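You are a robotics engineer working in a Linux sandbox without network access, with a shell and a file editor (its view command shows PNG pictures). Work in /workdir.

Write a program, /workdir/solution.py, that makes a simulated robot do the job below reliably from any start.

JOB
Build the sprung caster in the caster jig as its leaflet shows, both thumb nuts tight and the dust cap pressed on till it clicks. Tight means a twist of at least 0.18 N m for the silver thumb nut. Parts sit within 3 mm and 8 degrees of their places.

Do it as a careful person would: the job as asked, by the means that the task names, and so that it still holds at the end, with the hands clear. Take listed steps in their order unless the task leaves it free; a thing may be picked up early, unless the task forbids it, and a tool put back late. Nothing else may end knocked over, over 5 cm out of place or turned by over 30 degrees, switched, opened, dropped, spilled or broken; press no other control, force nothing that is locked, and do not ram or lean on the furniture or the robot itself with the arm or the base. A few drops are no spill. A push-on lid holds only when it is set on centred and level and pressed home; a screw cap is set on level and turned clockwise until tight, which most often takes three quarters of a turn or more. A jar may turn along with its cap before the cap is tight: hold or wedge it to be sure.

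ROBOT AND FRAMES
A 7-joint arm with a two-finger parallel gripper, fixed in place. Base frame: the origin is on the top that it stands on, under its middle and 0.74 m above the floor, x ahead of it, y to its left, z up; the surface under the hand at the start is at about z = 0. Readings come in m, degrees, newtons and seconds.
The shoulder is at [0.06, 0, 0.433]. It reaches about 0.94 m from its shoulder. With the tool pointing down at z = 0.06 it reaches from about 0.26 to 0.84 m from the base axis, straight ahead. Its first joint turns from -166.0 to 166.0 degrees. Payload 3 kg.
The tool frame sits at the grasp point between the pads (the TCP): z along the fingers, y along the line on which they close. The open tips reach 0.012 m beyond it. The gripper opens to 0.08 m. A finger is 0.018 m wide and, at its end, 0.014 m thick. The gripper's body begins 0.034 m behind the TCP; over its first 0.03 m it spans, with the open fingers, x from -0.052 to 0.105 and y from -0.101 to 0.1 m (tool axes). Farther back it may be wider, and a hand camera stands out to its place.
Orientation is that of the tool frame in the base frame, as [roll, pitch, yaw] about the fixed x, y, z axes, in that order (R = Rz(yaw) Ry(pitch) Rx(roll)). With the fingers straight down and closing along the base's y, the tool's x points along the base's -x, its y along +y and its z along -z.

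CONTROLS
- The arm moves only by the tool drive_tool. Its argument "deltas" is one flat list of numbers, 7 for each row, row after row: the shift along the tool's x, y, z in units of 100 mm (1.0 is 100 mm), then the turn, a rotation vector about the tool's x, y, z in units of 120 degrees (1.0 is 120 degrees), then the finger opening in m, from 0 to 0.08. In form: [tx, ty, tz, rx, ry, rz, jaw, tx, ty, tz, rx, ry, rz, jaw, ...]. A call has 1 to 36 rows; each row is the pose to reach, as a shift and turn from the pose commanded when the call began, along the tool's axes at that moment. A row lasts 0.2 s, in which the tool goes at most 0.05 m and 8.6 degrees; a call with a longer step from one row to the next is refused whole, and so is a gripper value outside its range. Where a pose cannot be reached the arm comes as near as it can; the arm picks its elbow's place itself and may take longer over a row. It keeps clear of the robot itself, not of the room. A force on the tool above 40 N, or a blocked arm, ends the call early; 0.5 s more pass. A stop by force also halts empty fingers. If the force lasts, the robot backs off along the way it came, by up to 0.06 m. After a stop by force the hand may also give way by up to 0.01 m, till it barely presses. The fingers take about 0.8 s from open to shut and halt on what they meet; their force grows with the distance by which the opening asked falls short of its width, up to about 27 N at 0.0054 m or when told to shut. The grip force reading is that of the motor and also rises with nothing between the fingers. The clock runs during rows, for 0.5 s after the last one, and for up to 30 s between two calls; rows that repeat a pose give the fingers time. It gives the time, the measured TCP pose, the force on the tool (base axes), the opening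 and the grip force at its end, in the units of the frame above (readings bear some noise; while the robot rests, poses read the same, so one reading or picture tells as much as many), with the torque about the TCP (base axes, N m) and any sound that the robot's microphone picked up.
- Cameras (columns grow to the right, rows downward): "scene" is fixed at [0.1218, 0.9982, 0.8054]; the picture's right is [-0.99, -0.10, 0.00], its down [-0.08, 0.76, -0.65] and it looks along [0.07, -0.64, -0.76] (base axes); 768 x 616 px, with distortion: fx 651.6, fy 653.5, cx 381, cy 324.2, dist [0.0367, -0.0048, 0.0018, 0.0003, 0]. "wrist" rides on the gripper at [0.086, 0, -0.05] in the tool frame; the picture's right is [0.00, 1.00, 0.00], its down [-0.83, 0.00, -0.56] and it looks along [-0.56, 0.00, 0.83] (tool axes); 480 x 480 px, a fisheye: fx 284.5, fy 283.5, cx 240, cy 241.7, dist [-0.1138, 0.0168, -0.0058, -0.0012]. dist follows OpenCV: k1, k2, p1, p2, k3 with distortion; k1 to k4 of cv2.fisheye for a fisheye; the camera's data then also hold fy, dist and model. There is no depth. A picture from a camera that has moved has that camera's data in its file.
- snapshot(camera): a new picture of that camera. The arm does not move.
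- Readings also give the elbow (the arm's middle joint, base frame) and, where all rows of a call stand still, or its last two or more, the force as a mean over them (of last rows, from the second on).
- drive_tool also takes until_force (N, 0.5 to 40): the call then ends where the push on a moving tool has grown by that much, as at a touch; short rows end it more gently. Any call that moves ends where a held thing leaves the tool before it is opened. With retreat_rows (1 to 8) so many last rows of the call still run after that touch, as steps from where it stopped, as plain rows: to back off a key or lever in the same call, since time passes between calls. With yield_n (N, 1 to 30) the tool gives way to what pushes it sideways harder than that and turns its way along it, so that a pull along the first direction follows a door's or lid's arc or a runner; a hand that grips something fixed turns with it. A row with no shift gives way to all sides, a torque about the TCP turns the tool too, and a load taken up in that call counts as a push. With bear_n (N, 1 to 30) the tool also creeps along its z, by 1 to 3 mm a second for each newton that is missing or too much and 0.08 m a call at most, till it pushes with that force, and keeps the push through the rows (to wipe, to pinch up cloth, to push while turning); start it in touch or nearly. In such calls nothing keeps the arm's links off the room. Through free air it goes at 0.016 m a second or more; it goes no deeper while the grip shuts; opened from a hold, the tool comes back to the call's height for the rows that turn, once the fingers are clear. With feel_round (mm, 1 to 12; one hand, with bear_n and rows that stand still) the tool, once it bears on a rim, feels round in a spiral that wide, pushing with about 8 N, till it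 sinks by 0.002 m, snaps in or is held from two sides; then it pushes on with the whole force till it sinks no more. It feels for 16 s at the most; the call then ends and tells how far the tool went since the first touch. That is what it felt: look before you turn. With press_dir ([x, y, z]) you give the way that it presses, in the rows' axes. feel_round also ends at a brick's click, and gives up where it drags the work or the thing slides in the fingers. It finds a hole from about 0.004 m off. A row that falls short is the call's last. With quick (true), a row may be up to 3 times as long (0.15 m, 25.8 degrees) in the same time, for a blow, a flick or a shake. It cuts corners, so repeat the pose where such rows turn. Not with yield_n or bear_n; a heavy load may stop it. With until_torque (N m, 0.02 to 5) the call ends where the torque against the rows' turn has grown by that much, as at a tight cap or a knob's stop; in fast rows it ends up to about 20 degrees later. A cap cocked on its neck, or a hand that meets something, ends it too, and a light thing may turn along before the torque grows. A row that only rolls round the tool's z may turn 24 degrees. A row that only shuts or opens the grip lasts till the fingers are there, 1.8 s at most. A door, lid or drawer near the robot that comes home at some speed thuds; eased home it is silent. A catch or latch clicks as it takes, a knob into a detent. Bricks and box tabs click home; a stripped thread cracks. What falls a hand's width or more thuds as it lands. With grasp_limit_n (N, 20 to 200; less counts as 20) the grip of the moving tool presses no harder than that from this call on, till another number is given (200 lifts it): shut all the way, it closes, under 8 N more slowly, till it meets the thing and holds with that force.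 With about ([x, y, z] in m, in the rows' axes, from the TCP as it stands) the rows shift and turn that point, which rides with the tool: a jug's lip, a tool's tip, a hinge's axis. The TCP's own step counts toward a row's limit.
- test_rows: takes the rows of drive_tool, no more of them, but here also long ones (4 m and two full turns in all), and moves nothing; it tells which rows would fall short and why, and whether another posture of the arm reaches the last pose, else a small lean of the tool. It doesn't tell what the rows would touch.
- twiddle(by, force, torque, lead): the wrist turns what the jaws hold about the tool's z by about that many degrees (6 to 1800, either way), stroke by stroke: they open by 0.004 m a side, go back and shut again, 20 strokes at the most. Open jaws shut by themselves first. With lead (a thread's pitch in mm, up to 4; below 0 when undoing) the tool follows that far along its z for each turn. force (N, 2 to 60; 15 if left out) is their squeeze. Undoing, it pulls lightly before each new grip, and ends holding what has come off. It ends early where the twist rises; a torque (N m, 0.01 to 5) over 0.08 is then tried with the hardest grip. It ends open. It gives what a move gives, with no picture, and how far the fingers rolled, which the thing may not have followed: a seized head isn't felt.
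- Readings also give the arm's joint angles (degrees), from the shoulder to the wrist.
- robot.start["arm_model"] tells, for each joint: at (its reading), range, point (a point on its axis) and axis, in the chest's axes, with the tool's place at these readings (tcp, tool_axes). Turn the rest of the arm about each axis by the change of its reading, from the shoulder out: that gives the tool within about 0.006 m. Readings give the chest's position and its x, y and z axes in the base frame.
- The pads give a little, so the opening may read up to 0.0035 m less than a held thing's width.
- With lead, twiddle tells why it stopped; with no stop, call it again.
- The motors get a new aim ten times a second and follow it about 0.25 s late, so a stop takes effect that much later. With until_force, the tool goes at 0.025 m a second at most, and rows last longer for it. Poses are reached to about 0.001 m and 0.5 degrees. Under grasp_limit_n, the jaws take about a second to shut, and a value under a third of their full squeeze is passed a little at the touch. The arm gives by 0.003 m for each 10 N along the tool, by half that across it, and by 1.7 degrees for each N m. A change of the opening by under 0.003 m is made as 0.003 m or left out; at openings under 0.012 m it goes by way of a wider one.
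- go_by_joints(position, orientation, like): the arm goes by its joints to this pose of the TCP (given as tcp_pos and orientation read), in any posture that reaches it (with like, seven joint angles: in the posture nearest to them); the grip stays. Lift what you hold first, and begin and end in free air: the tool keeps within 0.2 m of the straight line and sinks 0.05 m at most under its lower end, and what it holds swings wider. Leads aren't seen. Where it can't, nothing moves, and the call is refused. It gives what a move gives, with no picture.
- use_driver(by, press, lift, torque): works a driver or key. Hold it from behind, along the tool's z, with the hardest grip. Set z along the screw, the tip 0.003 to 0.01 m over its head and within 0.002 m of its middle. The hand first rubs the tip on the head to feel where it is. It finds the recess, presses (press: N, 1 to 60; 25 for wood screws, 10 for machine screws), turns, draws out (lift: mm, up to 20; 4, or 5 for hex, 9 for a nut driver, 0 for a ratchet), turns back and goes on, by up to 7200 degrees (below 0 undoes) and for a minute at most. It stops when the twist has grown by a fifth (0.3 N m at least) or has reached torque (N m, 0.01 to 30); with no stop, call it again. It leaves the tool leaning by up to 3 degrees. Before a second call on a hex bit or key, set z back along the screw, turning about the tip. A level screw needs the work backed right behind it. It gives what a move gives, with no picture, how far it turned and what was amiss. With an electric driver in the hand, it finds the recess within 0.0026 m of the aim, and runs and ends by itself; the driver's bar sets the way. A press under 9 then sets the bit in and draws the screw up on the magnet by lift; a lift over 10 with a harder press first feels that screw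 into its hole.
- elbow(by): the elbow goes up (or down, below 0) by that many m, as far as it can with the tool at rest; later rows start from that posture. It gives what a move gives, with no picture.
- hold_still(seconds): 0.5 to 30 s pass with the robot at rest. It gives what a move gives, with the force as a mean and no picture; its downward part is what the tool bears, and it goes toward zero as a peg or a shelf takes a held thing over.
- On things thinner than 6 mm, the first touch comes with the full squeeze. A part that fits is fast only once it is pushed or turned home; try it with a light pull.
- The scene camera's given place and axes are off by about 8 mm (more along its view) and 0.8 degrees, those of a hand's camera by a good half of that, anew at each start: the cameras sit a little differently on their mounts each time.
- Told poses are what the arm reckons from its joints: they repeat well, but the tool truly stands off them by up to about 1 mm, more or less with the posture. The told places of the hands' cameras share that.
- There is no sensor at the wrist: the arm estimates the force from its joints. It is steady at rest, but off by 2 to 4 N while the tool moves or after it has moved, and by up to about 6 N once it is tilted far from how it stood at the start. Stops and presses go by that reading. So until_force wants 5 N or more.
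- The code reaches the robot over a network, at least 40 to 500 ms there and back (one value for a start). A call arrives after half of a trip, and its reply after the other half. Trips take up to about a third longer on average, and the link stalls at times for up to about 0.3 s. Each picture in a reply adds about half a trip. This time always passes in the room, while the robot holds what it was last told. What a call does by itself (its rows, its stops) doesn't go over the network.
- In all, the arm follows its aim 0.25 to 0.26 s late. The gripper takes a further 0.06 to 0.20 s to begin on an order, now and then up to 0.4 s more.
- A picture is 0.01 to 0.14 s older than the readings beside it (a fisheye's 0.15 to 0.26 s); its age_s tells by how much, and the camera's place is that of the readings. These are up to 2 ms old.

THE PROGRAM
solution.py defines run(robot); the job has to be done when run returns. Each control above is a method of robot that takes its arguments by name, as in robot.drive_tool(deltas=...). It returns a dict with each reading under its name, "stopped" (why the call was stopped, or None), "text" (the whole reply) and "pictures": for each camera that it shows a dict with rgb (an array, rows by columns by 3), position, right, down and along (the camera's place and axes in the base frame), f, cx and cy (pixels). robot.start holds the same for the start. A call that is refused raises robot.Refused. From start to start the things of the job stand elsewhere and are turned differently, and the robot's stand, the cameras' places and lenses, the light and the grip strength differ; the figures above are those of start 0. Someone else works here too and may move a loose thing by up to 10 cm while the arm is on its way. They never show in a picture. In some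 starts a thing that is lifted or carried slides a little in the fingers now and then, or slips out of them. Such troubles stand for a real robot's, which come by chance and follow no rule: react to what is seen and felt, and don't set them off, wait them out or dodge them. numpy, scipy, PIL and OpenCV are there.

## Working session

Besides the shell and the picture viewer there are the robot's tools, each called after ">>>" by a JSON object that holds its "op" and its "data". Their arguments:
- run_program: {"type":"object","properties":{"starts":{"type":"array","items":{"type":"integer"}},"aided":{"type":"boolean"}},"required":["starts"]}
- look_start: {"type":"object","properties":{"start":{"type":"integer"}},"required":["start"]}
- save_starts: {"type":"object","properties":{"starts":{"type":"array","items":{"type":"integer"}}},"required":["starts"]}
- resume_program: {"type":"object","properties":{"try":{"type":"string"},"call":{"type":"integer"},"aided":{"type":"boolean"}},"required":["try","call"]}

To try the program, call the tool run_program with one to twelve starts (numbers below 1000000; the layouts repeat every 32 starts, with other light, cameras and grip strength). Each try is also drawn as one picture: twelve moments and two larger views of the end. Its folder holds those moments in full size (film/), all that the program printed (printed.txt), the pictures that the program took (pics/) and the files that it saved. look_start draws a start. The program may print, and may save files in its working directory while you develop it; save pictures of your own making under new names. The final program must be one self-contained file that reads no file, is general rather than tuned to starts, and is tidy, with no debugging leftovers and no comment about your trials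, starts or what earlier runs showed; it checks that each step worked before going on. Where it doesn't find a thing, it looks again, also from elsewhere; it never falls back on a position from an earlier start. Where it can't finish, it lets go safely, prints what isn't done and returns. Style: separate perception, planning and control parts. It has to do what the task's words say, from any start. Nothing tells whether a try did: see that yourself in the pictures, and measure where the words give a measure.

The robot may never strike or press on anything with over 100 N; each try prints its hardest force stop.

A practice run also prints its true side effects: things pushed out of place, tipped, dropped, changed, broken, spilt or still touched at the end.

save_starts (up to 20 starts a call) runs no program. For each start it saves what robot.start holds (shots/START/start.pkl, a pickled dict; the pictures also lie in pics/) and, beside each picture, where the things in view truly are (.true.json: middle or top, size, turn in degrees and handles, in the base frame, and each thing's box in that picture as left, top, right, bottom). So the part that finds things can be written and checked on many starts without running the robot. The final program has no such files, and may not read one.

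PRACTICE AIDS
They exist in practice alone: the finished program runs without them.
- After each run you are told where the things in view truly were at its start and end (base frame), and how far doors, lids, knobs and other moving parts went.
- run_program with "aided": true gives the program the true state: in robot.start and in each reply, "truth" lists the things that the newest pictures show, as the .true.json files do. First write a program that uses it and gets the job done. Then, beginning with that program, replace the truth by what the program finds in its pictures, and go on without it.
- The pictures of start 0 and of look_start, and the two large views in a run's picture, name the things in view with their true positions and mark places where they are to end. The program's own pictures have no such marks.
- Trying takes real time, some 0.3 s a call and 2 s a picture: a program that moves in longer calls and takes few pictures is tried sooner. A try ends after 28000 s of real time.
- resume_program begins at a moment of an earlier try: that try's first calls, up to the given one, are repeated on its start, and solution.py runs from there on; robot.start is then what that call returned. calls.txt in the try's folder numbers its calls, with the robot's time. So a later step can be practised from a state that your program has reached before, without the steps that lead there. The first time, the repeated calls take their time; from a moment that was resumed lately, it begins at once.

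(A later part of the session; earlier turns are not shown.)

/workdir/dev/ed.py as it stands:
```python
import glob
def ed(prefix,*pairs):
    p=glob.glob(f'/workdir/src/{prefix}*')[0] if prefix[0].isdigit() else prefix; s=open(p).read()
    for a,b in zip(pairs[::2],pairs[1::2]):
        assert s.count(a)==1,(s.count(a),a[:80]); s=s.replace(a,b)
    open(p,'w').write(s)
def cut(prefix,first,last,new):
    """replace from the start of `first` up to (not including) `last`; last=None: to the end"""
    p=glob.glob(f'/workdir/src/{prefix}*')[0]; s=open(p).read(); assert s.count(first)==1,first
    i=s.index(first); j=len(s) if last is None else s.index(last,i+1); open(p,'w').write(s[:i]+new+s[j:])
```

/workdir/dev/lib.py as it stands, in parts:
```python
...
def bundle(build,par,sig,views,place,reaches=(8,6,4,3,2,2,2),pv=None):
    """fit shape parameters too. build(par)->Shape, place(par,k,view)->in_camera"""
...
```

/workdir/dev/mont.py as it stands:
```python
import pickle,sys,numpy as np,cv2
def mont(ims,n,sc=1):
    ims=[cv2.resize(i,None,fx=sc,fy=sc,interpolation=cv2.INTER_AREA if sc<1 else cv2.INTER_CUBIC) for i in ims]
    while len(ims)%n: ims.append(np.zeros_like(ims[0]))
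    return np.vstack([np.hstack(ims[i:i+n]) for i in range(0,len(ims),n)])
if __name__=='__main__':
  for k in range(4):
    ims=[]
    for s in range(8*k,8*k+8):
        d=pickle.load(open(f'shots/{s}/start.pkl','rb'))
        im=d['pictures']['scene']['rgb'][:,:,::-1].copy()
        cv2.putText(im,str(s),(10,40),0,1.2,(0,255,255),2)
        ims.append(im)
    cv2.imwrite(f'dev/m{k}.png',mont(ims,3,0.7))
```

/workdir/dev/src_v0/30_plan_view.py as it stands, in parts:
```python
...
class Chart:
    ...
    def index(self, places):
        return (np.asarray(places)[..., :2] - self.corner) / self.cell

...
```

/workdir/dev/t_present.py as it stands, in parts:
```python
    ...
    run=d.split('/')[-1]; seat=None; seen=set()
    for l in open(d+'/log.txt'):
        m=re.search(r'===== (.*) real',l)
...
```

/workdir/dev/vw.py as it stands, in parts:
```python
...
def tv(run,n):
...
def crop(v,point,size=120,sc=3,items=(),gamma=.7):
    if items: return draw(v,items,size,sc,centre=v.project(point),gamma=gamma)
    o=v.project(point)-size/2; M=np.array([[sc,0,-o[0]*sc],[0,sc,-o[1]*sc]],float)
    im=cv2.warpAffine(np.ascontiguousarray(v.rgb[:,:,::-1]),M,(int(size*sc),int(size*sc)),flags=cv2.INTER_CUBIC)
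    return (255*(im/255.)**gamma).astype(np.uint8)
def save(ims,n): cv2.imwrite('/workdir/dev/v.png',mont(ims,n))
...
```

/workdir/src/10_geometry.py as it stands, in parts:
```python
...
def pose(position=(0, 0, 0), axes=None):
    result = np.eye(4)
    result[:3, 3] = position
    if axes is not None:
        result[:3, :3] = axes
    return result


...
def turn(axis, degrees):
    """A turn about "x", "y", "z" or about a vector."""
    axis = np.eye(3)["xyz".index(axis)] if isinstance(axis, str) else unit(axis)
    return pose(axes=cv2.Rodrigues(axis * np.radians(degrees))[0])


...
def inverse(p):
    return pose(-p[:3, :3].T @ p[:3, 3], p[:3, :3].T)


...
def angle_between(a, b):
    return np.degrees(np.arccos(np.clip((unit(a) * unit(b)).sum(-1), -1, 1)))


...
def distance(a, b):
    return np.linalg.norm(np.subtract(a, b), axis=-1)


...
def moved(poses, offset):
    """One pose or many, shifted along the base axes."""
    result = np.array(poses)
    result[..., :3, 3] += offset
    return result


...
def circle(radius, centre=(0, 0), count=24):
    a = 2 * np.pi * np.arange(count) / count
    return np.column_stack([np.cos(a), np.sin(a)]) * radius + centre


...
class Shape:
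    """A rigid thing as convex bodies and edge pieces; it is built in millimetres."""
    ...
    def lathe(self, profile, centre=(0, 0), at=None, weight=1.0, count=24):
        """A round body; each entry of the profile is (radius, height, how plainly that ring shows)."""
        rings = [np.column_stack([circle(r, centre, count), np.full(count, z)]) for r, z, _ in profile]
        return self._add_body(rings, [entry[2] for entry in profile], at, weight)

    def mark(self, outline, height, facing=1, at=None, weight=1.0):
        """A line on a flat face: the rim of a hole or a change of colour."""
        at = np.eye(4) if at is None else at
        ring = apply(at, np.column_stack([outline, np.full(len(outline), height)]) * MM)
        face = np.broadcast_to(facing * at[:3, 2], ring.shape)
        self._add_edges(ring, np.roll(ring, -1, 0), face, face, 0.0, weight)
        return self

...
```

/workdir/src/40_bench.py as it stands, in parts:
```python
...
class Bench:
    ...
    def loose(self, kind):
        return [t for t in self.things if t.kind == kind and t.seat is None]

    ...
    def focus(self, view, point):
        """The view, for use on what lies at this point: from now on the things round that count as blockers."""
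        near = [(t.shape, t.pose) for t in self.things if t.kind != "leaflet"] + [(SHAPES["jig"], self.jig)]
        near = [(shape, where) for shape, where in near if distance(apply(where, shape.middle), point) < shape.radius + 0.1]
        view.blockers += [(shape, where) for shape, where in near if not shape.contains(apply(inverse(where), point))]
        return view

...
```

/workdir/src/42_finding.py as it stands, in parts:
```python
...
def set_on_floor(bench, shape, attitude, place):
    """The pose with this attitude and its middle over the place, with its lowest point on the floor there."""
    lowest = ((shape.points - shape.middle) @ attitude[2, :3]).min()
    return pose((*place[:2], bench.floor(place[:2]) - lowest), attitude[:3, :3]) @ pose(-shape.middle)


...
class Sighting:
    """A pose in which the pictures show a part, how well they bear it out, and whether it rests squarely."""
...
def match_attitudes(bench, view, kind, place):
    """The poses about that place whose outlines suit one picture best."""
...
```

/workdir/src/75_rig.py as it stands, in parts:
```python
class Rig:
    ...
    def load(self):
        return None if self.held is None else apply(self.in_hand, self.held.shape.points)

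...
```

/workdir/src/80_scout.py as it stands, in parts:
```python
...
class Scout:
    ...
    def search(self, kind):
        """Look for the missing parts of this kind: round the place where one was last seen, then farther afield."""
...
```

View /workdir/dev/v.png

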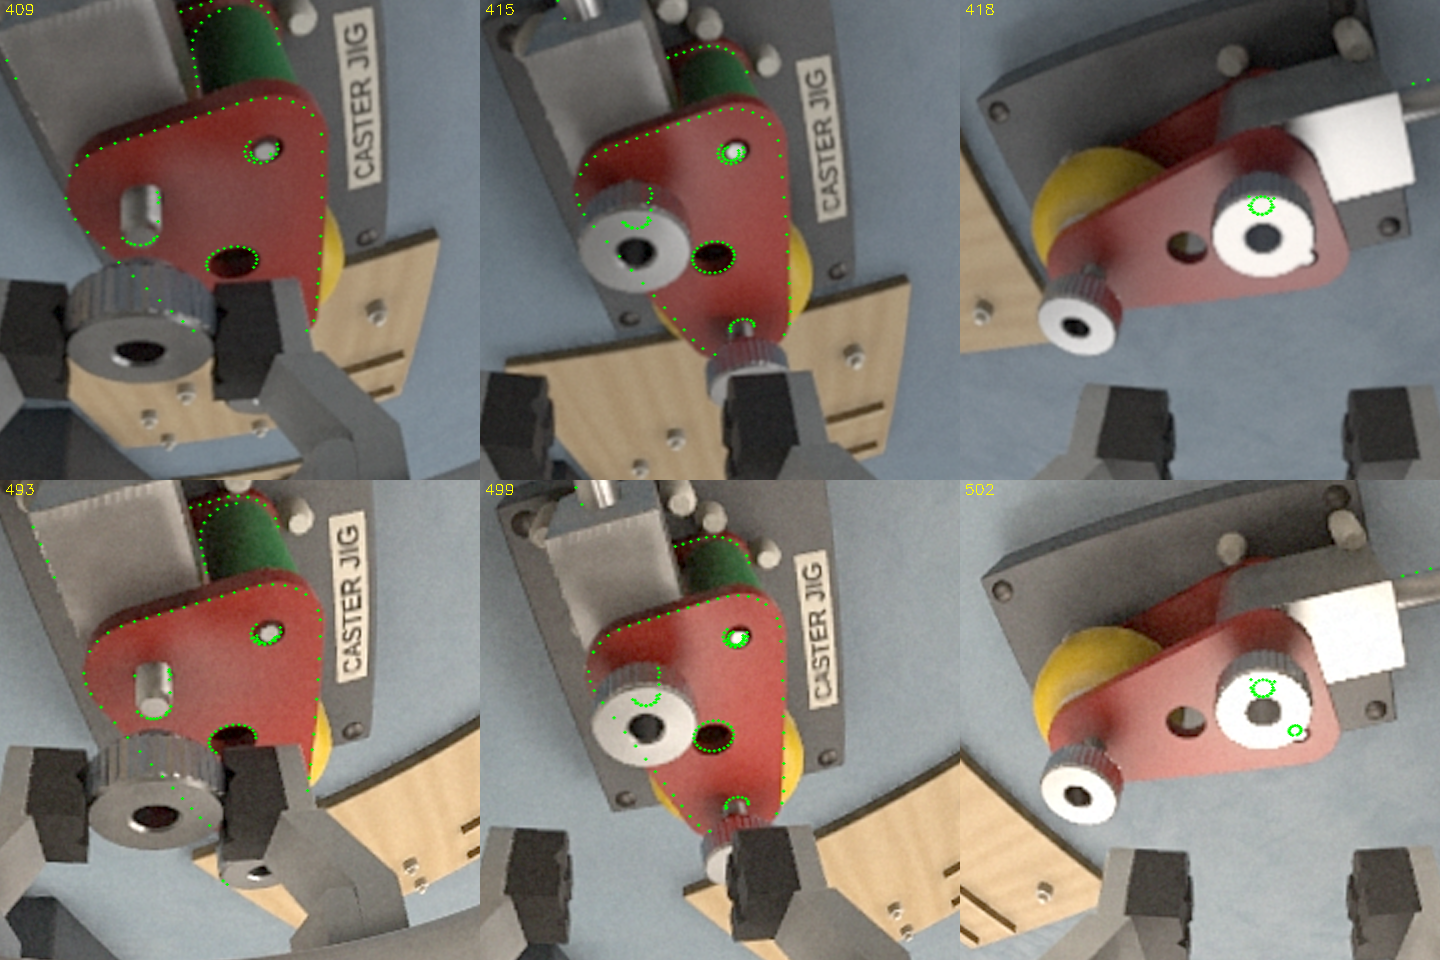

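```bash
cd /workdir/dev; grep -n -A5 "^def inverse" ../src/10_geometry.py; cat > a.py <<'E'
from vw import *
for n in (254,358,409,415,418):
  try:
    m=pickle.load(open(f'/workdir/runs/040_start195/v{n}.pkl','rb'))
    print(n,[(k[:5],float('%.1g'%np.abs(P[:3,:3]@P[:3,:3].T-np.eye(3)).max())) for k,P,s,h in m['things']])
  except FileNotFoundError: pass
E
python a.py
```

```text
49:def inverse(p):
50-    return pose(-p[:3, :3].T @ p[:3, 3], p[:3, :3].T)
51-
52-
53-def apply(p, points):
54-    return np.asarray(points, float) @ p[:3, :3].T + p[:3, 3]
254 [('leafl', 2e-16), ('wide ', 2e-14), ('space', 4e-06), ('space', 4e-06), ('beari', 4e-06), ('beari', 4e-06), ('tube', 4e-06), ('narro', 1e-15), ('plain', 1e-15), ('crown', 2e-15), ('barre', 1e-15), ('cap', 1e-15), ('studd', 4e-06), ('wheel', 4e-06), ('bumpe', 4e-16), ('nut', 2e-16), ('nut', 2e-16)]
358 [('leafl', 2e-16), ('wide ', 2e-14), ('space', 0.003), ('space', 0.003), ('beari', 0.003), ('beari', 0.003), ('tube', 0.003), ('narro', 4e-15), ('plain', 0.003), ('crown', 0.003), ('barre', 4e-15), ('cap', 4e-15), ('studd', 0.003), ('wheel', 0.003), ('bumpe', 0.003), ('nut', 2e-09), ('nut', 2e-16)]
409 [('leafl', 2e-16), ('wide ', 2e-14), ('space', 0.03), ('space', 0.03), ('beari', 0.03), ('beari', 0.03), ('tube', 0.03), ('narro', 4e-15), ('plain', 0.03), ('crown', 0.03), ('barre', 4e-15), ('cap', 4e-15), ('studd', 0.03), ('wheel', 0.03), ('bumpe', 0.03), ('nut', 0.03), ('nut', 2e-09)]
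415 [('leafl', 2e-16), ('wide ', 2e-14), ('space', 0.08), ('space', 0.08), ('beari', 0.08), ('beari', 0.08), ('tube', 0.08), ('narro', 4e-15), ('plain', 0.08), ('crown', 0.08), ('barre', 4e-15), ('cap', 4e-15), ('studd', 0.08), ('wheel', 0.08), ('bumpe', 0.08), ('nut', 0.08), ('nut', 0.08)]
418 [('leafl', 2e-16), ('wide ', 2e-14), ('space', 0.2), ('space', 0.2), ('beari', 0.2), ('beari', 0.2), ('tube', 0.2), ('narro', 4e-15), ('plain', 0.2), ('crown', 0.2), ('barre', 4e-15), ('cap', 4e-15), ('studd', 0.2), ('wheel', 0.2), ('bumpe', 0.2), ('nut', 0.2), ('nut', 0.08)]
```

```bash
cd /workdir/dev; python - <<'E'
from ed import *
ed('10','''def inverse(p):
    return pose(-p[:3, :3].T @ p[:3, 3], p[:3, :3].T)
''','''def inverse(p):
    return np.linalg.inv(p)
''')
E
W=170 ./lg 040_start200 '===== axle nut' 22;  W=170 ./lg 040_start200 '===== barrel' 14; echo; W=170 ./lg 040_start210 '===== barrel' 22
```

```text
[429 t731] ===== axle nut real 956 cpu 79 peak 483MB
[436 t741] inspect nut v433,436 d[0.1 -0.5 -0.] r[0. -0. -120.4] at [703.5 256.6 7.9] steady True s0.52 (11s)
[439 t744] track nut v433,436,439 False d[0. 0. 0.] r[0. 0. 0.] s0.38 
[439 t744] grasp !! the nut is not where it was
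[445 t752] inspect nut v442,445 d[0.2 0.1 -0.] r[0. 0. -62.9] at [703.8 256.7 7.9] steady True s0.53 (11s)
[448 t758] track nut v442,445,448 False d[0. 0. 0.] r[0. 0. 0.] s0.35 
[448 t758] grasp !! the nut is not where it was
[454 t766] inspect nut v451,454 d[-0.2 -0.1 -0.] r[-0. -0. 1.8] at [703.5 256.6 7.9] steady True s0.51 (9s)
[457 t771] track nut v451,454,457 False d[0. 0. 0.] r[0. 0. 0.] s0.37 
[457 t771] grasp !! the nut is not where it was
[463 t779] inspect nut v460,463 d[0.6 -0.2 0.] r[-0. -0. -1.4] at [704.2 256.3 7.9] steady True s0.56 (9s)
[466 t784] track nut v460,463,466 False d[0. 0. 0.] r[0. 0. 0.] s0.37 
[466 t784] grasp !! the nut is not where it was
[472 t792] inspect nut v469,472 d[-0.3 0.1 -0.] r[0. 0. -61.7] at [703.9 256.4 7.9] steady True s0.52 (10s)
[475 t797] track nut v469,472,475 False d[0. 0. 0.] r[0. 0. 0.] s0.37 
[475 t797] grasp !! the nut is not where it was
[481 t805] inspect nut v478,481 d[-0.2 0.2 0.] r[0. 0. -119.7] at [703.6 256.6 7.9] steady True s0.54 (9s)
[484 t810] track nut v478,481,484 False d[0. 0. 0.] r[0. 0. 0.] s0.34 
[484 t810] grasp !! the nut is not where it was
[490 t818] inspect nut v487,490 d[0.4 -0. 0.] r[0. 0. 1.] at [704. 256.5 7.9] steady True s0.58 (10s)
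[493 t824] track nut v487,490,493 False d[0. 0. 0.] r[0. 0. 0.] s0.37 
[493 t824] grasp !! the nut is not where it was
[590 t970] ===== barrel real 1284 cpu 104 peak 483MB
[593 t973] track_assembly v593 d[-2.2 -0.3 -0.] r[-0. 0. -0.2] TF 
[596 t976] track_board narrow board v596 True d[-0.3 1. 0.] r[0. 0. -0.1] 
[596 t976] track barrel v596 True d[0.1 -0.1 -0.] r[-0. 0.1 0.4] s0.64 
[596 t976] inspect barrel v596 d[0. 1.1 -0.] r[-0. 0.1 0.2] at [802.2 265.5 25.6] tilt 90 steady True s0.63 
[599 t981] track barrel v596,599 True d[-0. -0.2 0.1] r[-0.1 0.2 0.4] s0.73 
[602 t986] track barrel v596,599,602 True d[-0.1 -0.4 -0.6] r[0.1 0.1 -0.6] s0.74 
[604 t988] track_in_hand v604 d[0.2 0.3 -0.] r[0. -0. -0.3] s0.66 
[604 t988] grasp barrel True style ('across', -80, 6) w31.0 twist 173 lean 10 (12s)
[609 t999] _look_at_load v609 d[-0.1 0. -1.7] r[-0. 0.3 0.] s0.68 
[613 t1011] push barrel True gap 2.5 short 0 twist -23 F[9.4 0.9 0.] (64s)
[619 t1019] track_assembly v619 d[1.6 -1.2 -0.2] r[0. 0. 0.2] TF 
[619 t1019] gap_in_seat barrel v619 gap 8.1 d[9.2 0.2 -0.] r[-0. 0. -0.] s0.36 
[623 t1026] gap_in_seat barrel v619,623 gap 8.2 d[9.3 0.6 0.4] r[-0.2 -0. -0.1] s0.31 

[411 t575] ===== barrel real 888 cpu 66 peak 351MB
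[415 t579] track_assembly v415 d[-0.5 0.6 -0.] r[0.1 -0. 0.9] TF 
[418 t581] track_board narrow board v418 True d[1.2 -0.2 0.] r[0. 0. -0.1] 
[418 t581] track barrel v418 True d[0.3 0.1 0.] r[0. 0. 0.5] s0.70 
[418 t581] inspect barrel v418 d[1.7 -0.2 0.] r[0. 0. 0.4] at [387.4 237.7 25.6] tilt 90 steady True s0.7 
[421 t584] track barrel v418,421 True d[-0.3 -0.1 0.2] r[0.2 0. -0.3] s0.73 
[424 t588] track barrel v418,421,424 True d[-0.1 -0.1 0.2] r[0.1 0.1 -0.1] s0.74 
[426 t589] track_in_hand v426 d[0.9 0.8 0.] r[0. 0.1 -0.1] s0.81 
[426 t589] grasp barrel True style ('across', 80, 3) w31.1 twist 70 lean 10 (11s)
[431 t594] _look_at_load v431 d[-0. -0.4 -0.2] r[0. -0.1 0.1] s0.73 
[435 t605] push barrel True gap 0.6 short 0 twist 40 F[0.5 -6.3 3.] (77s)
[441 t612] track_assembly v441 d[-4.2 4.6 -0.2] r[0. 0. 0.2] TF 
[441 t612] gap_in_seat barrel v441 gap 4.8 d[1.1 -5. -0.1] r[-0. 0.6 -0.] s0.40 
[444 t616] gap_in_seat barrel v441,444 gap 5.2 d[0.9 -5.5 -0.3] r[-0. 0.2 -0.1] s0.41 
[447 t619] gap_in_seat barrel v441,444,447 gap 5.1 d[1. -5.4 -0.2] r[-0. 0.5 -0.1] s0.32 
[459 t632] sightings barrel [(0.42, [310.0, 445.0, 44.0])] 
[465 t641] inspect barrel None d[0. 0. 0.] r[0. 0. 0.] at [309.6 445.1 43.9] tilt 90 steady False sNone (11s)
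[496 t677] sightings barrel  
[523 t720] sightings barrel  (8s)
[523 t720] search barrel (123s)
[527 t730] track barrel v441,444,447,527 False d[0. 0. 0.] r[-0. 0. 0.] s0.28 
[527 t730] grasp !! the barrel is not where it was
```

```bash
cd /workdir/dev; W=170 ./lg 040_start196 '===== pivot nut' 60 | grep -v -e '\] track ' -e track_board| head -36; cat > a.py <<'E'
from vw import *
ims=[]; run='040_start200'
for n in (433,436,439,448):
    v=tv(run,n); b=v.bench; t=min(b.loose('nut'),key=lambda t:distance(t.middle,[.703,.256,0]))
    ims.append(crop(v,t.middle,90,4)); ims.append(crop(v,t.middle,90,4,[(t.shape,t.pose)]))
save(ims[::2]+ims[1::2],4)
E
python a.py
```

```text
[389 t576] ===== pivot nut real 792 cpu 66 peak 344MB
[395 t583] inspect nut v392,395 d[0.7 0.1 -0.3] r[-0.3 0.1 -72.3] at [268.6 293.9 7.9] tilt 180 steady True s0.44 (8s)
[404 t596] track_in_hand v404 d[0.4 -1. -0.] r[0. -0. 0.4] s0.65 
[404 t596] grasp nut True style ('corner', 1, -140) w24.9 twist 20 lean 40 (13s)
[409 t604] _look_at_load v409 d[-0. -0.1 0.6] r[-0. 0. -0.] s0.28 
[411 t609] drive stopped in row 10: the force on the tool changed by as much as was ask F[1.7 -1.8 -0.3] w24.9 {'until_force': 6}  
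[414 t613] park done (19s)
[421 t622] inspect nut v417,421 d[6.9 -3. -1.8] r[-101.5 -30. -19.6] at [275.4 291.2 12.3] tilt 90 steady True s0.45 (10s)
[429 t633] track_in_hand v429 d[0. -0.8 -0.] r[-0. 0. -0.] s0.69 
[429 t633] grasp nut True style ('across', 80, 5) w24.4 twist -30 lean 10 (14s)
[434 t639] _look_at_load v434 d[0. -0.5 0.1] r[-0. 0.4 -0.1] s0.50 
[439 t647] park done (15s)
[445 t653] inspect nut v442,445 d[-0.6 4.7 -4.8] r[-22.8 23.1 -77.1] at [268.9 298.2 7.9] steady True s0.7 
[453 t664] track_in_hand v453 d[-0.7 -0.6 -0.] r[-0.2 0. -0.] s0.54 
[453 t664] grasp nut True style ('across', 0, 5) w24.9 twist 21 lean 0 (13s)
[455 t667] drive stopped in row 3: the held thing left the tool; the commanded pose is F[-1.3 -0.8 -1.8] w0.0 {}  
[455 t667] _check_hold !! the nut has slipped out of the fingers
[471 t683] sightings nut [(0.61, [226.0, 308.0, 8.0])] 
[477 t691] inspect nut v474,477 d[0.5 -0.9 -0.] r[-0.8 180. -0.] at [226.8 306.9 7.9] steady True s0.31 (9s)
[477 t691] search nut (29s)
[480 t694] inspect nut v480 d[0.2 0.3 -0.3] r[-0. 0. -0.] at [227. 307.2 7.6] steady True s0.46 
[483 t697] grasp !! the nut is not where it was
[489 t703] inspect nut None d[0. 0. 0.] r[-0. 0. -0.] at [227. 307.2 7.6] steady False sNone (9s)
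[512 t743] sightings nut  
[512 t743] take_stock v492,496,499,502,505,508,512 leaflet [613.8 -157.3 131.6]; wide board [574.1 296.1 11.5]; narrow board [366.1 -60.8 11.5] 
[528 t764] sightings nut [(0.62, [131.0, 296.0, 8.0])] 
[534 t772] inspect nut v531,534 d[0.1 0.4 0.] r[-0. -0. -2.4] at [131.5 296.7 7.9] tilt 180 steady True s0.4 (9s)
[534 t772] search nut (32s)
[537 t775] inspect nut v537 d[0.1 -0.1 -0.1] r[0.1 0. 0.] at [131.7 296.7 7.8] tilt 180 steady True s0.69 
[545 t784] track_in_hand v545 d[0.4 -0.7 -0.] r[-0. 0.1 -0.1] s0.62 
[545 t784] grasp nut True style ('corner', 1, -140) w24.4 twist 15 lean 39 (11s)
[547 t787] drive stopped in row 3: the held thing left the tool; the commanded pose is F[-0.1 -1.3 -3.] w0.0 {}  
[547 t787] _check_hold !! the nut has slipped out of the fingers
[556 t795] sightings nut [(0.59, [110.0, 320.0, 8.0])] 
[562 t802] inspect nut v559,562 d[0.4 -0. -0.] r[0. -0. 0.5] at [110.3 319.8 7.9] tilt 180 steady True s0.54 (8s)
[562 t802] search nut (21s)
```

View /workdir/dev/v.png

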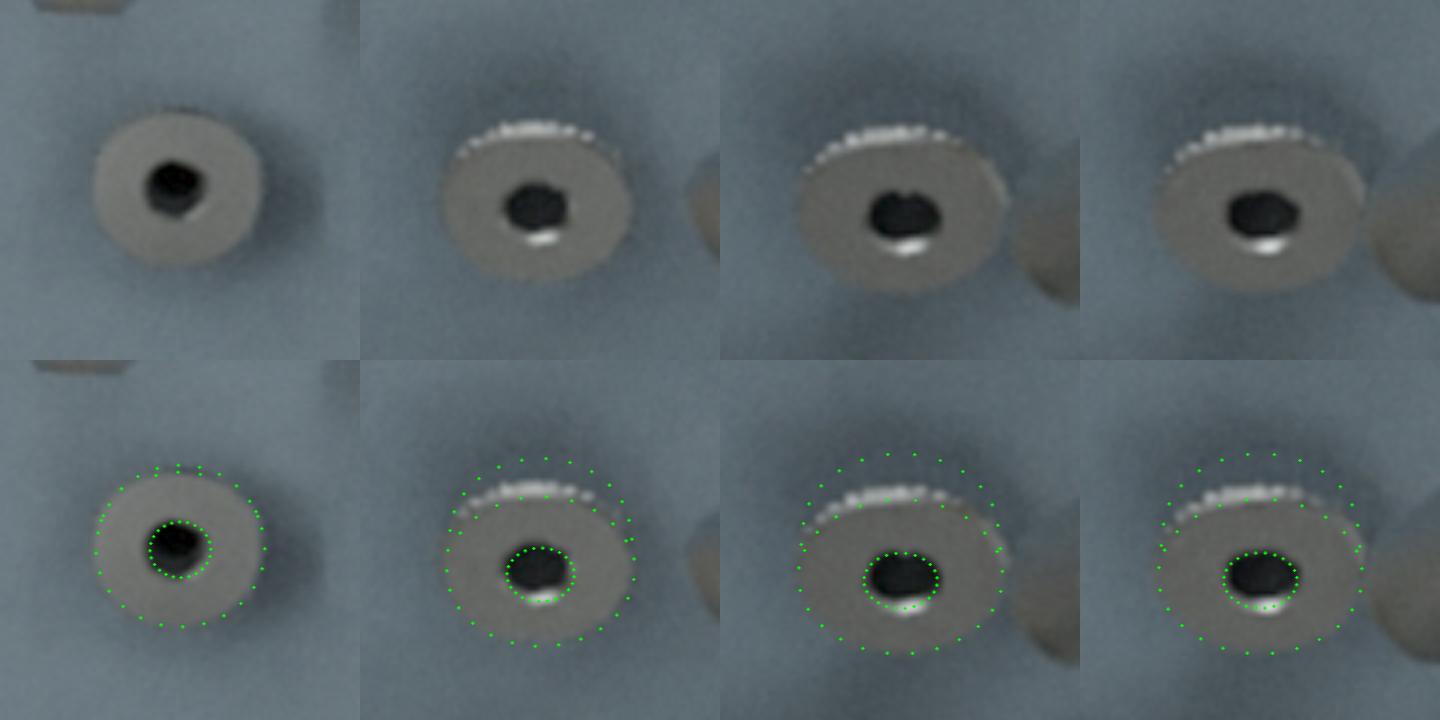

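```bash
cd /workdir/dev; cat > a.py <<'E'
from vw import *
ims=[]; run='040_start196'
for n,p in ((392,(268.6,293.9)),(395,(268.6,293.9)),(417,(275,291)),(421,(275,291)),(445,(269,298)),(452,(269,298)),(474,(227,307)),(477,(227,307)),(480,(227,307)),(483,(227,307)),(531,(131,297)),(534,(131,297))):
    try: v=tv(run,n)
    except FileNotFoundError: v=tv(run,n+1)
    ims.append(crop(v,np.array([*p,8])*MM,80,3)); cv2.putText(ims[-1],str(n),(4,14),0,.5,(0,255,255),1)
save(ims,6)
for ns,p in (((474,477),(227,307)),((392,395),(268.6,293.9)),((531,534),(131,297))):
    V=[tv(run,n) for n in ns]; b=V[0].bench; p=np.array([*p,8])*MM; b.things=[t for t in b.things if t.kind!='nut' or t.seat]
    V=[b.focus(v,p) for v in V]
    print(sorted({(round(s.merit,2),round(s.support,2),s.flat,int(angle_between(s.pose[:3,2],UP).round())) for s in [Sighting(b,V,'nut',w) for v in V for w in match_attitudes(b,v,'nut',p)]})[::-1])
E
python a.py
```

```text
[(np.float64(0.61), 0.53, True, 180), (np.float64(0.51), 0.63, False, 1), (np.float64(0.5), 0.42, True, 0), (np.float64(0.39), 0.4, False, 22)]
[(np.float64(0.6), 0.52, True, 180), (np.float64(0.59), 0.51, True, 180), (np.float64(0.57), 0.49, True, 0), (np.float64(0.47), 0.39, True, 0), (np.float64(0.39), 0.39, False, 24)]
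[(np.float64(0.63), 0.55, True, 180), (np.float64(0.62), 0.54, True, 180), (np.float64(0.55), 0.7, False, 3), (np.float64(0.52), 0.44, True, 0), (np.float64(0.43), 0.47, False, 146), (np.float64(0.43), 0.44, False, 21)]
```

View /workdir/dev/v.png

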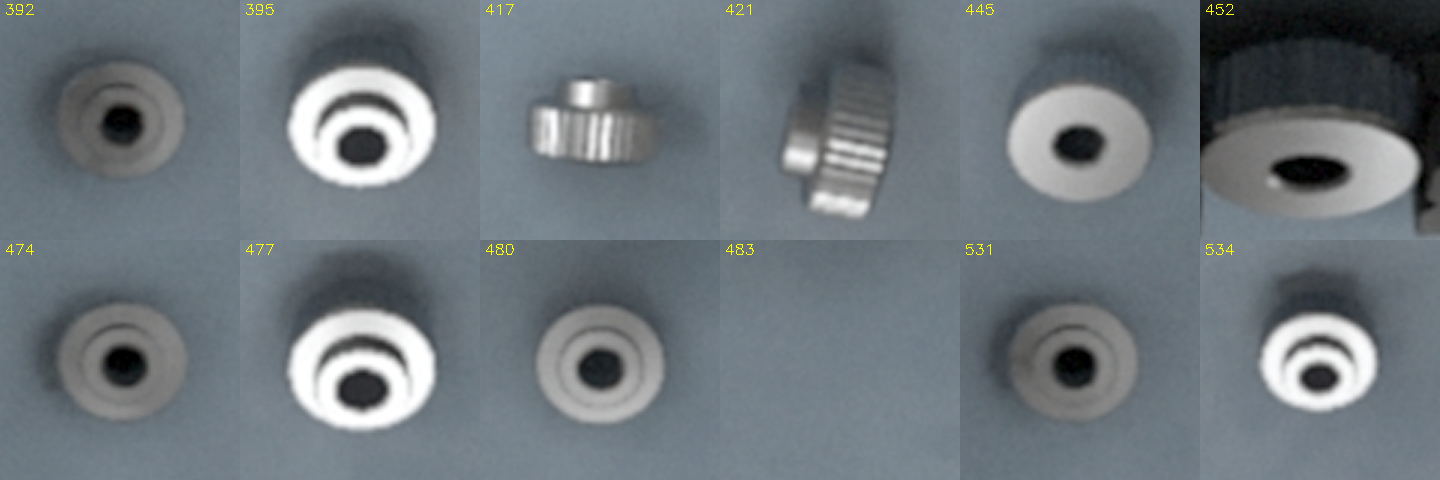

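```bash
cd /workdir/dev; cat > t_nut.py <<'E'
from vw import *
import re,lib
sets=[]; hov=[]
for d in sorted(glob.glob('/workdir/runs/0[34][089]_start*')):
    run=d.split('/')[-1]; seen=[]
    if not os.path.exists(d+'/log.txt'): continue
    for l in open(d+'/log.txt'):
        m=re.search(r'inspect nut v(\d+),(\d+) .* at \[\s*(\S+)\s+(\S+)\s+(\S+?)\s*\] tilt (\d+) steady (\w+)',l)
        if m:
            p=np.array([float(m[k]) for k in (3,4,5)])*MM
            if any(distance(p,q)<.002 for q in seen): continue
            seen.append(p); sets.append((run,(int(m[1]),int(m[2])),p,int(m[6])))
pickle.dump(sets,open('nutsets.pkl','wb'))
ims=[]
for k,(run,ns,p,t) in enumerate(sets):
    im=crop(tv(run,ns[1]),p,72,2); cv2.putText(im,f'{k} t{t}',(2,12),0,.45,(0,255,255),1); ims.append(im)
save(ims,10); print(len(sets))
E
sed -i '1a import os' t_nut.py; python t_nut.py
```

```text
34
```

View /workdir/dev/v.png

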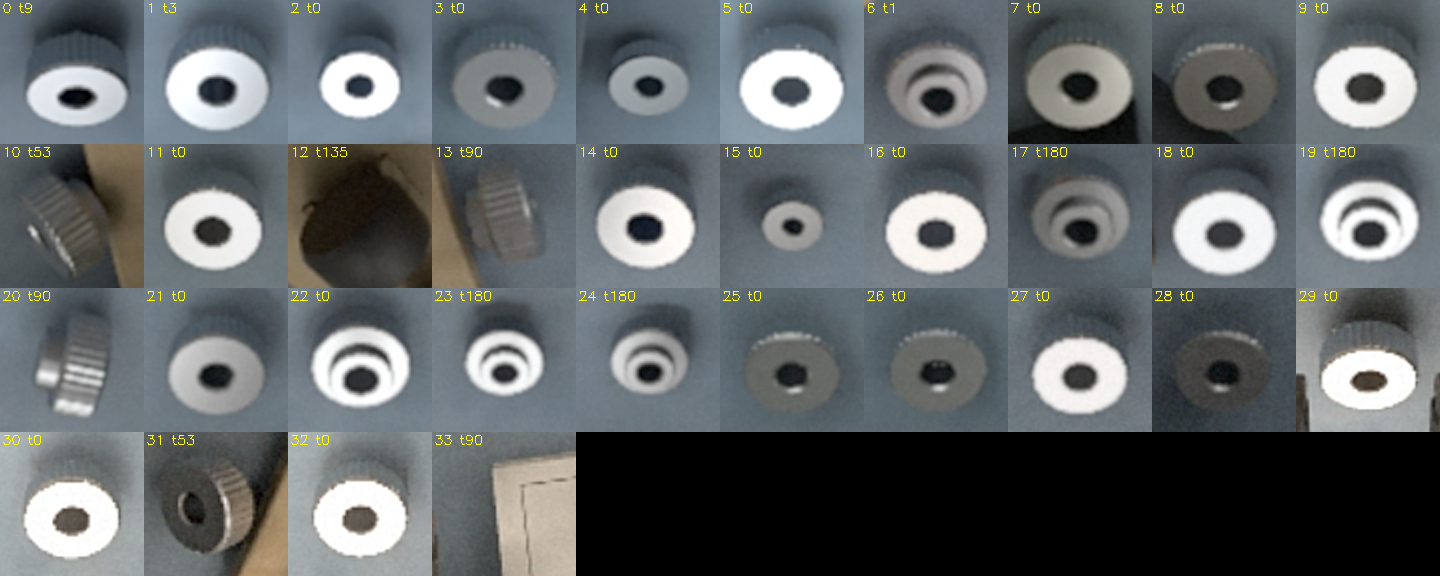

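```bash
cd /workdir/dev; cat > t_nut2.py <<'E'
from vw import *
import lib
sets=pickle.load(open('nutsets.pkl','rb'))
T={**{k:180 for k in (6,17,19,22,23,24)},10:53,31:53,13:90,20:90,12:None,33:None}
def model(side,hole,boss,under,top,far=1.):
    s=Shape().lathe([(7.3,-8,boss/side),(7.3,-5,0),(7.3,-2,.3/side)],weight=side)
    s.lathe([(11.6,-2.3,under/side),(12.3,-1.4,.2/side),(12.3,3,0),(12.25,7.7,top/side)],weight=side)
    return s.mark(circle(4.4),7.7,weight=hole).mark(circle(4.4),-8,-1,weight=hole)
variants=eval(sys.argv[1])
data=[]
for k,(run,ns,p,t) in enumerate(sets):
    if k in (2,4,5,9,11,14,16,18,27,30,32,26): continue
    V=[tv(run,n) for n in ns]; b=V[0].bench
    for x in b.things: x.pose=pose(x.pose[:3,3],Rotation.from_matrix(x.pose[:3,:3]).as_matrix())
    b.things=[x for x in b.things if x.kind!='nut' or x.seat]
    data.append((k,b,[b.focus(v,p) for v in V],p))
for par in variants:
    SHAPES['nut']=model(*par); out=[]; mt=[]
    for k,b,V,p in data:
        G=[w for v in V for w in match_attitudes(b,v,'nut',p)]
        if T.get(k,0) in (0,180): G+=[set_on_floor(b,SHAPES['nut'],turn('x',a),p) for a in (0,180)]
        S=[Sighting(b,V,'nut',w) for w in G]; tt=T.get(k,0)
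        good=max([s.merit for s in S if tt is not None and abs(angle_between(s.pose[:3,2],UP)-tt)<12],default=0)
        bad=max([s.merit for s in S if tt is None or abs(angle_between(s.pose[:3,2],UP)-tt)>=12],default=0)
        out.append(f'{k}:{good*100:.0f}/{bad*100:.0f}')
    print(par,' '.join(out),flush=True)
E
time python t_nut2.py '[(1,1,.5,.3,.8),(.6,2,1,.8,1),(.6,3,1,1,1),(.35,2,1,1,1)]'
```

```text
(1, 1, 0.5, 0.3, 0.8) 0:77/46 1:89/47 3:74/39 6:68/54 7:80/47 8:67/43 10:51/46 12:0/36 13:54/30 15:87/48 17:67/56 19:60/57 20:49/41 21:82/44 22:61/50 23:63/55 24:72/56 25:64/37 28:72/52 29:83/45 31:66/52 33:0/66
(0.6, 2, 1, 0.8, 1) 0:82/49 1:94/52 3:76/42 6:63/61 7:81/45 8:69/48 10:56/44 12:0/33 13:51/41 15:88/50 17:65/60 19:57/55 20:51/36 21:86/45 22:61/59 23:60/55 24:63/59 25:68/39 28:73/53 29:89/53 31:77/39 33:0/65
(0.6, 3, 1, 1, 1) 0:84/52 1:95/57 3:78/48 6:64/66 7:82/47 8:71/51 10:57/48 12:0/34 13:56/44 15:89/56 17:65/66 19:57/61 20:52/44 21:87/51 22:62/65 23:60/59 24:62/63 25:69/44 28:76/54 29:92/59 31:80/41 33:0/65
(0.35, 2, 1, 1, 1) 0:84/49 1:96/55 3:77/44 6:63/60 7:83/47 8:71/50 10:59/48 12:0/31 13:53/42 15:88/53 17:64/61 19:59/57 20:52/38 21:88/48 22:64/62 23:62/52 24:63/59 25:70/42 28:74/54 29:93/55 31:81/36 33:0/89
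real	1m3.155s
user	1m1.875s
sys	0m1.456s
```

```bash
cd /workdir/dev; cat > a.py <<'E'
from vw import *
sets=pickle.load(open('nutsets.pkl','rb'))
V=[];P=[]
for k in (6,17,19,22,23,24):
    run,ns,p,t=sets[k]; vs=[tv(run,n) for n in ns]
    if k==6: vs+=[tv(run,57),tv(run,60)]
    w=set_on_floor(vs[0].bench,SHAPES['nut'],turn('x',180),p); w=fit(SHAPES['nut'],vs,w,(3,3,0,0,0,0),slack=.2)[0]
    V+=vs; P+=[w]*len(vs)
def build(q):
    s=Shape().lathe([(q[0],q[1],1),(q[0],-5,0),(q[0],q[3]+.1,.5)],weight=.6)
    s.lathe([(q[2],q[3],1),(12.3,q[3]+.9,0),(12.3,3,0),(12.25,7.7,.1)],weight=.6)
    return s.mark(circle(q[4]),q[5],-1) if 0 else s.mark(circle(q[4]),q[1]-.001,-1)
def place(q,k,v): return inverse(v.pose)@moved(P[k],np.array([q[6+2*k],q[7+2*k],0])*MM)
q,sd=bundle(build,[7.3,-8,11.6,-2.3,4.4,0]+[0]*2*len(V),[1,1,1,1,1,1]+[.4]*2*len(V),V,place,(4,3,2,2,2))
print(q[:6],sd[:6]); print(q[6:].round(1))
ims=[crop(V[k],P[k][:3,3],s,360/s,[(build(q),V[k].pose@place(q,k,V[k]))]) for k,s in ((0,60),(1,72),(3,120),(5,60),(6,60),(7,72),(8,60),(9,72))]
save(ims,4)
E
python a.py
```

```text
rms per view [0.56 0.51 0.57 0.53 0.56 0.56 0.58 0.56 0.57 0.57 0.59 0.6  0.59 0.52]
[ 8.0337 -7.6463 12.2324 -2.9045  4.0037  0.    ] [0.0483 0.1244 0.0426 0.1385 0.0454 1.    ]
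[ 0.   0.4 -0.2  0.2 -0.2 -0.  -0.1  0.  -0.1  0.2 -0.5  0.   0.1 -0.2  0.  -0.1  0.3 -0.2  0.   0.   0.2 -0.5 -0.  -0.1  0.4 -0.4  0.2 -0.2]
```

View /workdir/dev/v.png

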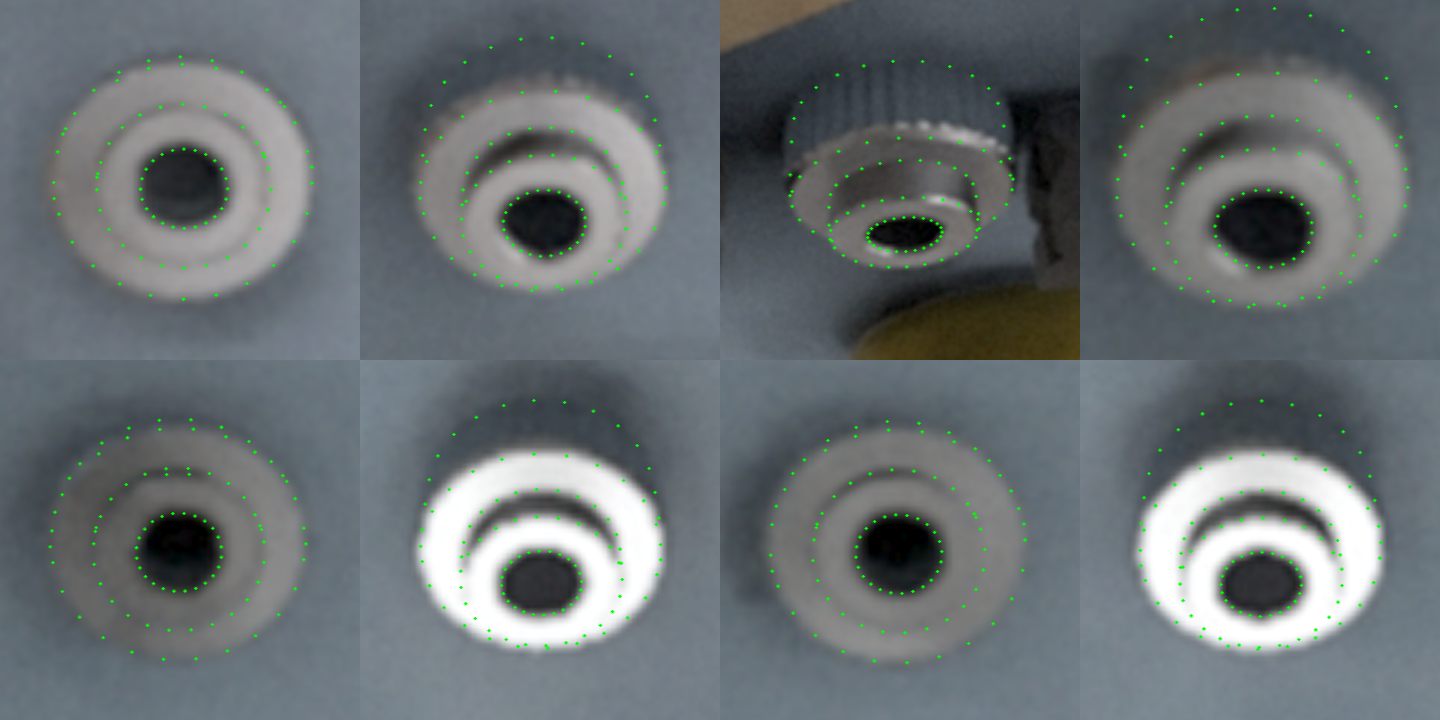

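```bash
cd /workdir/dev; python - <<'E'
s=open('t_nut2.py').read()
i=s.index("    s=Shape().lathe"); j=s.index("variants=")
s=s[:i]+'''    s=Shape().lathe([(7.8,-7.8,boss/far),(7.8,-5,0),(7.8,-2.7,boss/far)],weight=far)
    s.lathe([(12.25,-2.8,under/side),(12.3,2.5,0),(12.25,7.7,top/side)],weight=side)
    return s.mark(circle(4.3),7.7,weight=hole).mark(circle(4.1),-7.8,-1,weight=hole)
'''+s[j:]
open('t_nut2.py','w').write(s)
E
python t_nut2.py '[(1,1,.3,1,1,1),(1,1,.3,1.3,1.3,.5),(.6,1,.3,1.2,1.2,.4),(.6,.7,.2,1.2,1.2,.3),(.8,1,.25,1.5,1.5,.4)]'
```

```text
(1, 1, 0.3, 1, 1, 1) 0:88/46 1:91/53 3:76/38 6:78/52 7:83/54 8:68/47 10:54/44 12:0/29 13:58/36 15:88/44 17:74/56 19:76/57 20:58/36 21:85/50 22:77/58 23:75/63 24:80/58 25:65/37 28:71/51 29:89/47 31:80/43 33:0/76
(1, 1, 0.3, 1.3, 1.3, 0.5) 0:89/61 1:92/62 3:76/53 6:81/51 7:83/55 8:66/43 10:52/45 12:0/29 13:59/38 15:88/63 17:79/55 19:81/56 20:53/35 21:87/59 22:83/58 23:81/64 24:85/58 25:66/41 28:70/49 29:90/62 31:80/0 33:0/80
(0.6, 1, 0.3, 1.2, 1.2, 0.4) 0:89/58 1:93/59 3:76/47 6:81/50 7:84/51 8:65/44 10:55/44 12:0/33 13:48/38 15:88/60 17:80/53 19:82/57 20:53/38 21:89/56 22:84/59 23:80/57 24:84/56 25:68/40 28:68/50 29:91/46 31:82/44 33:0/78
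(0.6, 0.7, 0.2, 1.2, 1.2, 0.3) 0:89/62 1:92/63 3:76/53 6:82/45 7:84/56 8:65/45 10:47/43 12:0/33 13:48/39 15:88/64 17:80/54 19:83/60 20:54/42 21:88/60 22:84/63 23:81/60 24:85/59 25:67/44 28:68/49 29:90/61 31:82/47 33:0/76
(0.8, 1, 0.25, 1.5, 1.5, 0.4) 0:89/62 1:93/63 3:76/53 6:82/48 7:85/55 8:66/45 10:49/43 12:0/33 13:49/39 15:88/64 17:80/54 19:83/58 20:55/42 21:88/59 22:85/59 23:82/59 24:86/58 25:67/44 28:69/44 29:91/61 31:81/48 33:0/80
```

```bash
cd /workdir/dev; sed -i 's/(7.8,-7.8,boss\/far),(7.8,-5,0),(7.8,-2.7,boss/(7.85,-7.9,boss\/far),(7.85,-5,0),(7.85,-2.3,boss/; s/(12.25,-2.8,under/(12.25,-2.4,under/; s/circle(4.1),-7.8/circle(4.1),-7.9/' t_nut2.py; python t_nut2.py '[(1,1,.3,1,1,.6),(1,1,.3,1.2,1.1,.6)]'
```

```text
(1, 1, 0.3, 1, 1, 0.6) 0:84/57 1:91/59 3:75/40 6:78/53 7:82/52 8:68/50 10:51/47 12:0/30 13:48/37 15:88/49 17:75/56 19:77/55 20:62/36 21:85/57 22:79/55 23:80/63 24:84/58 25:65/39 28:70/50 29:88/48 31:74/49 33:0/78
(1, 1, 0.3, 1.2, 1.1, 0.6) 0:86/57 1:91/60 3:75/39 6:77/52 7:83/52 8:68/49 10:52/46 12:0/28 13:49/37 15:88/61 17:75/56 19:77/56 20:62/35 21:86/58 22:80/55 23:81/62 24:84/58 25:66/40 28:70/50 29:88/56 31:75/49 33:0/78
```

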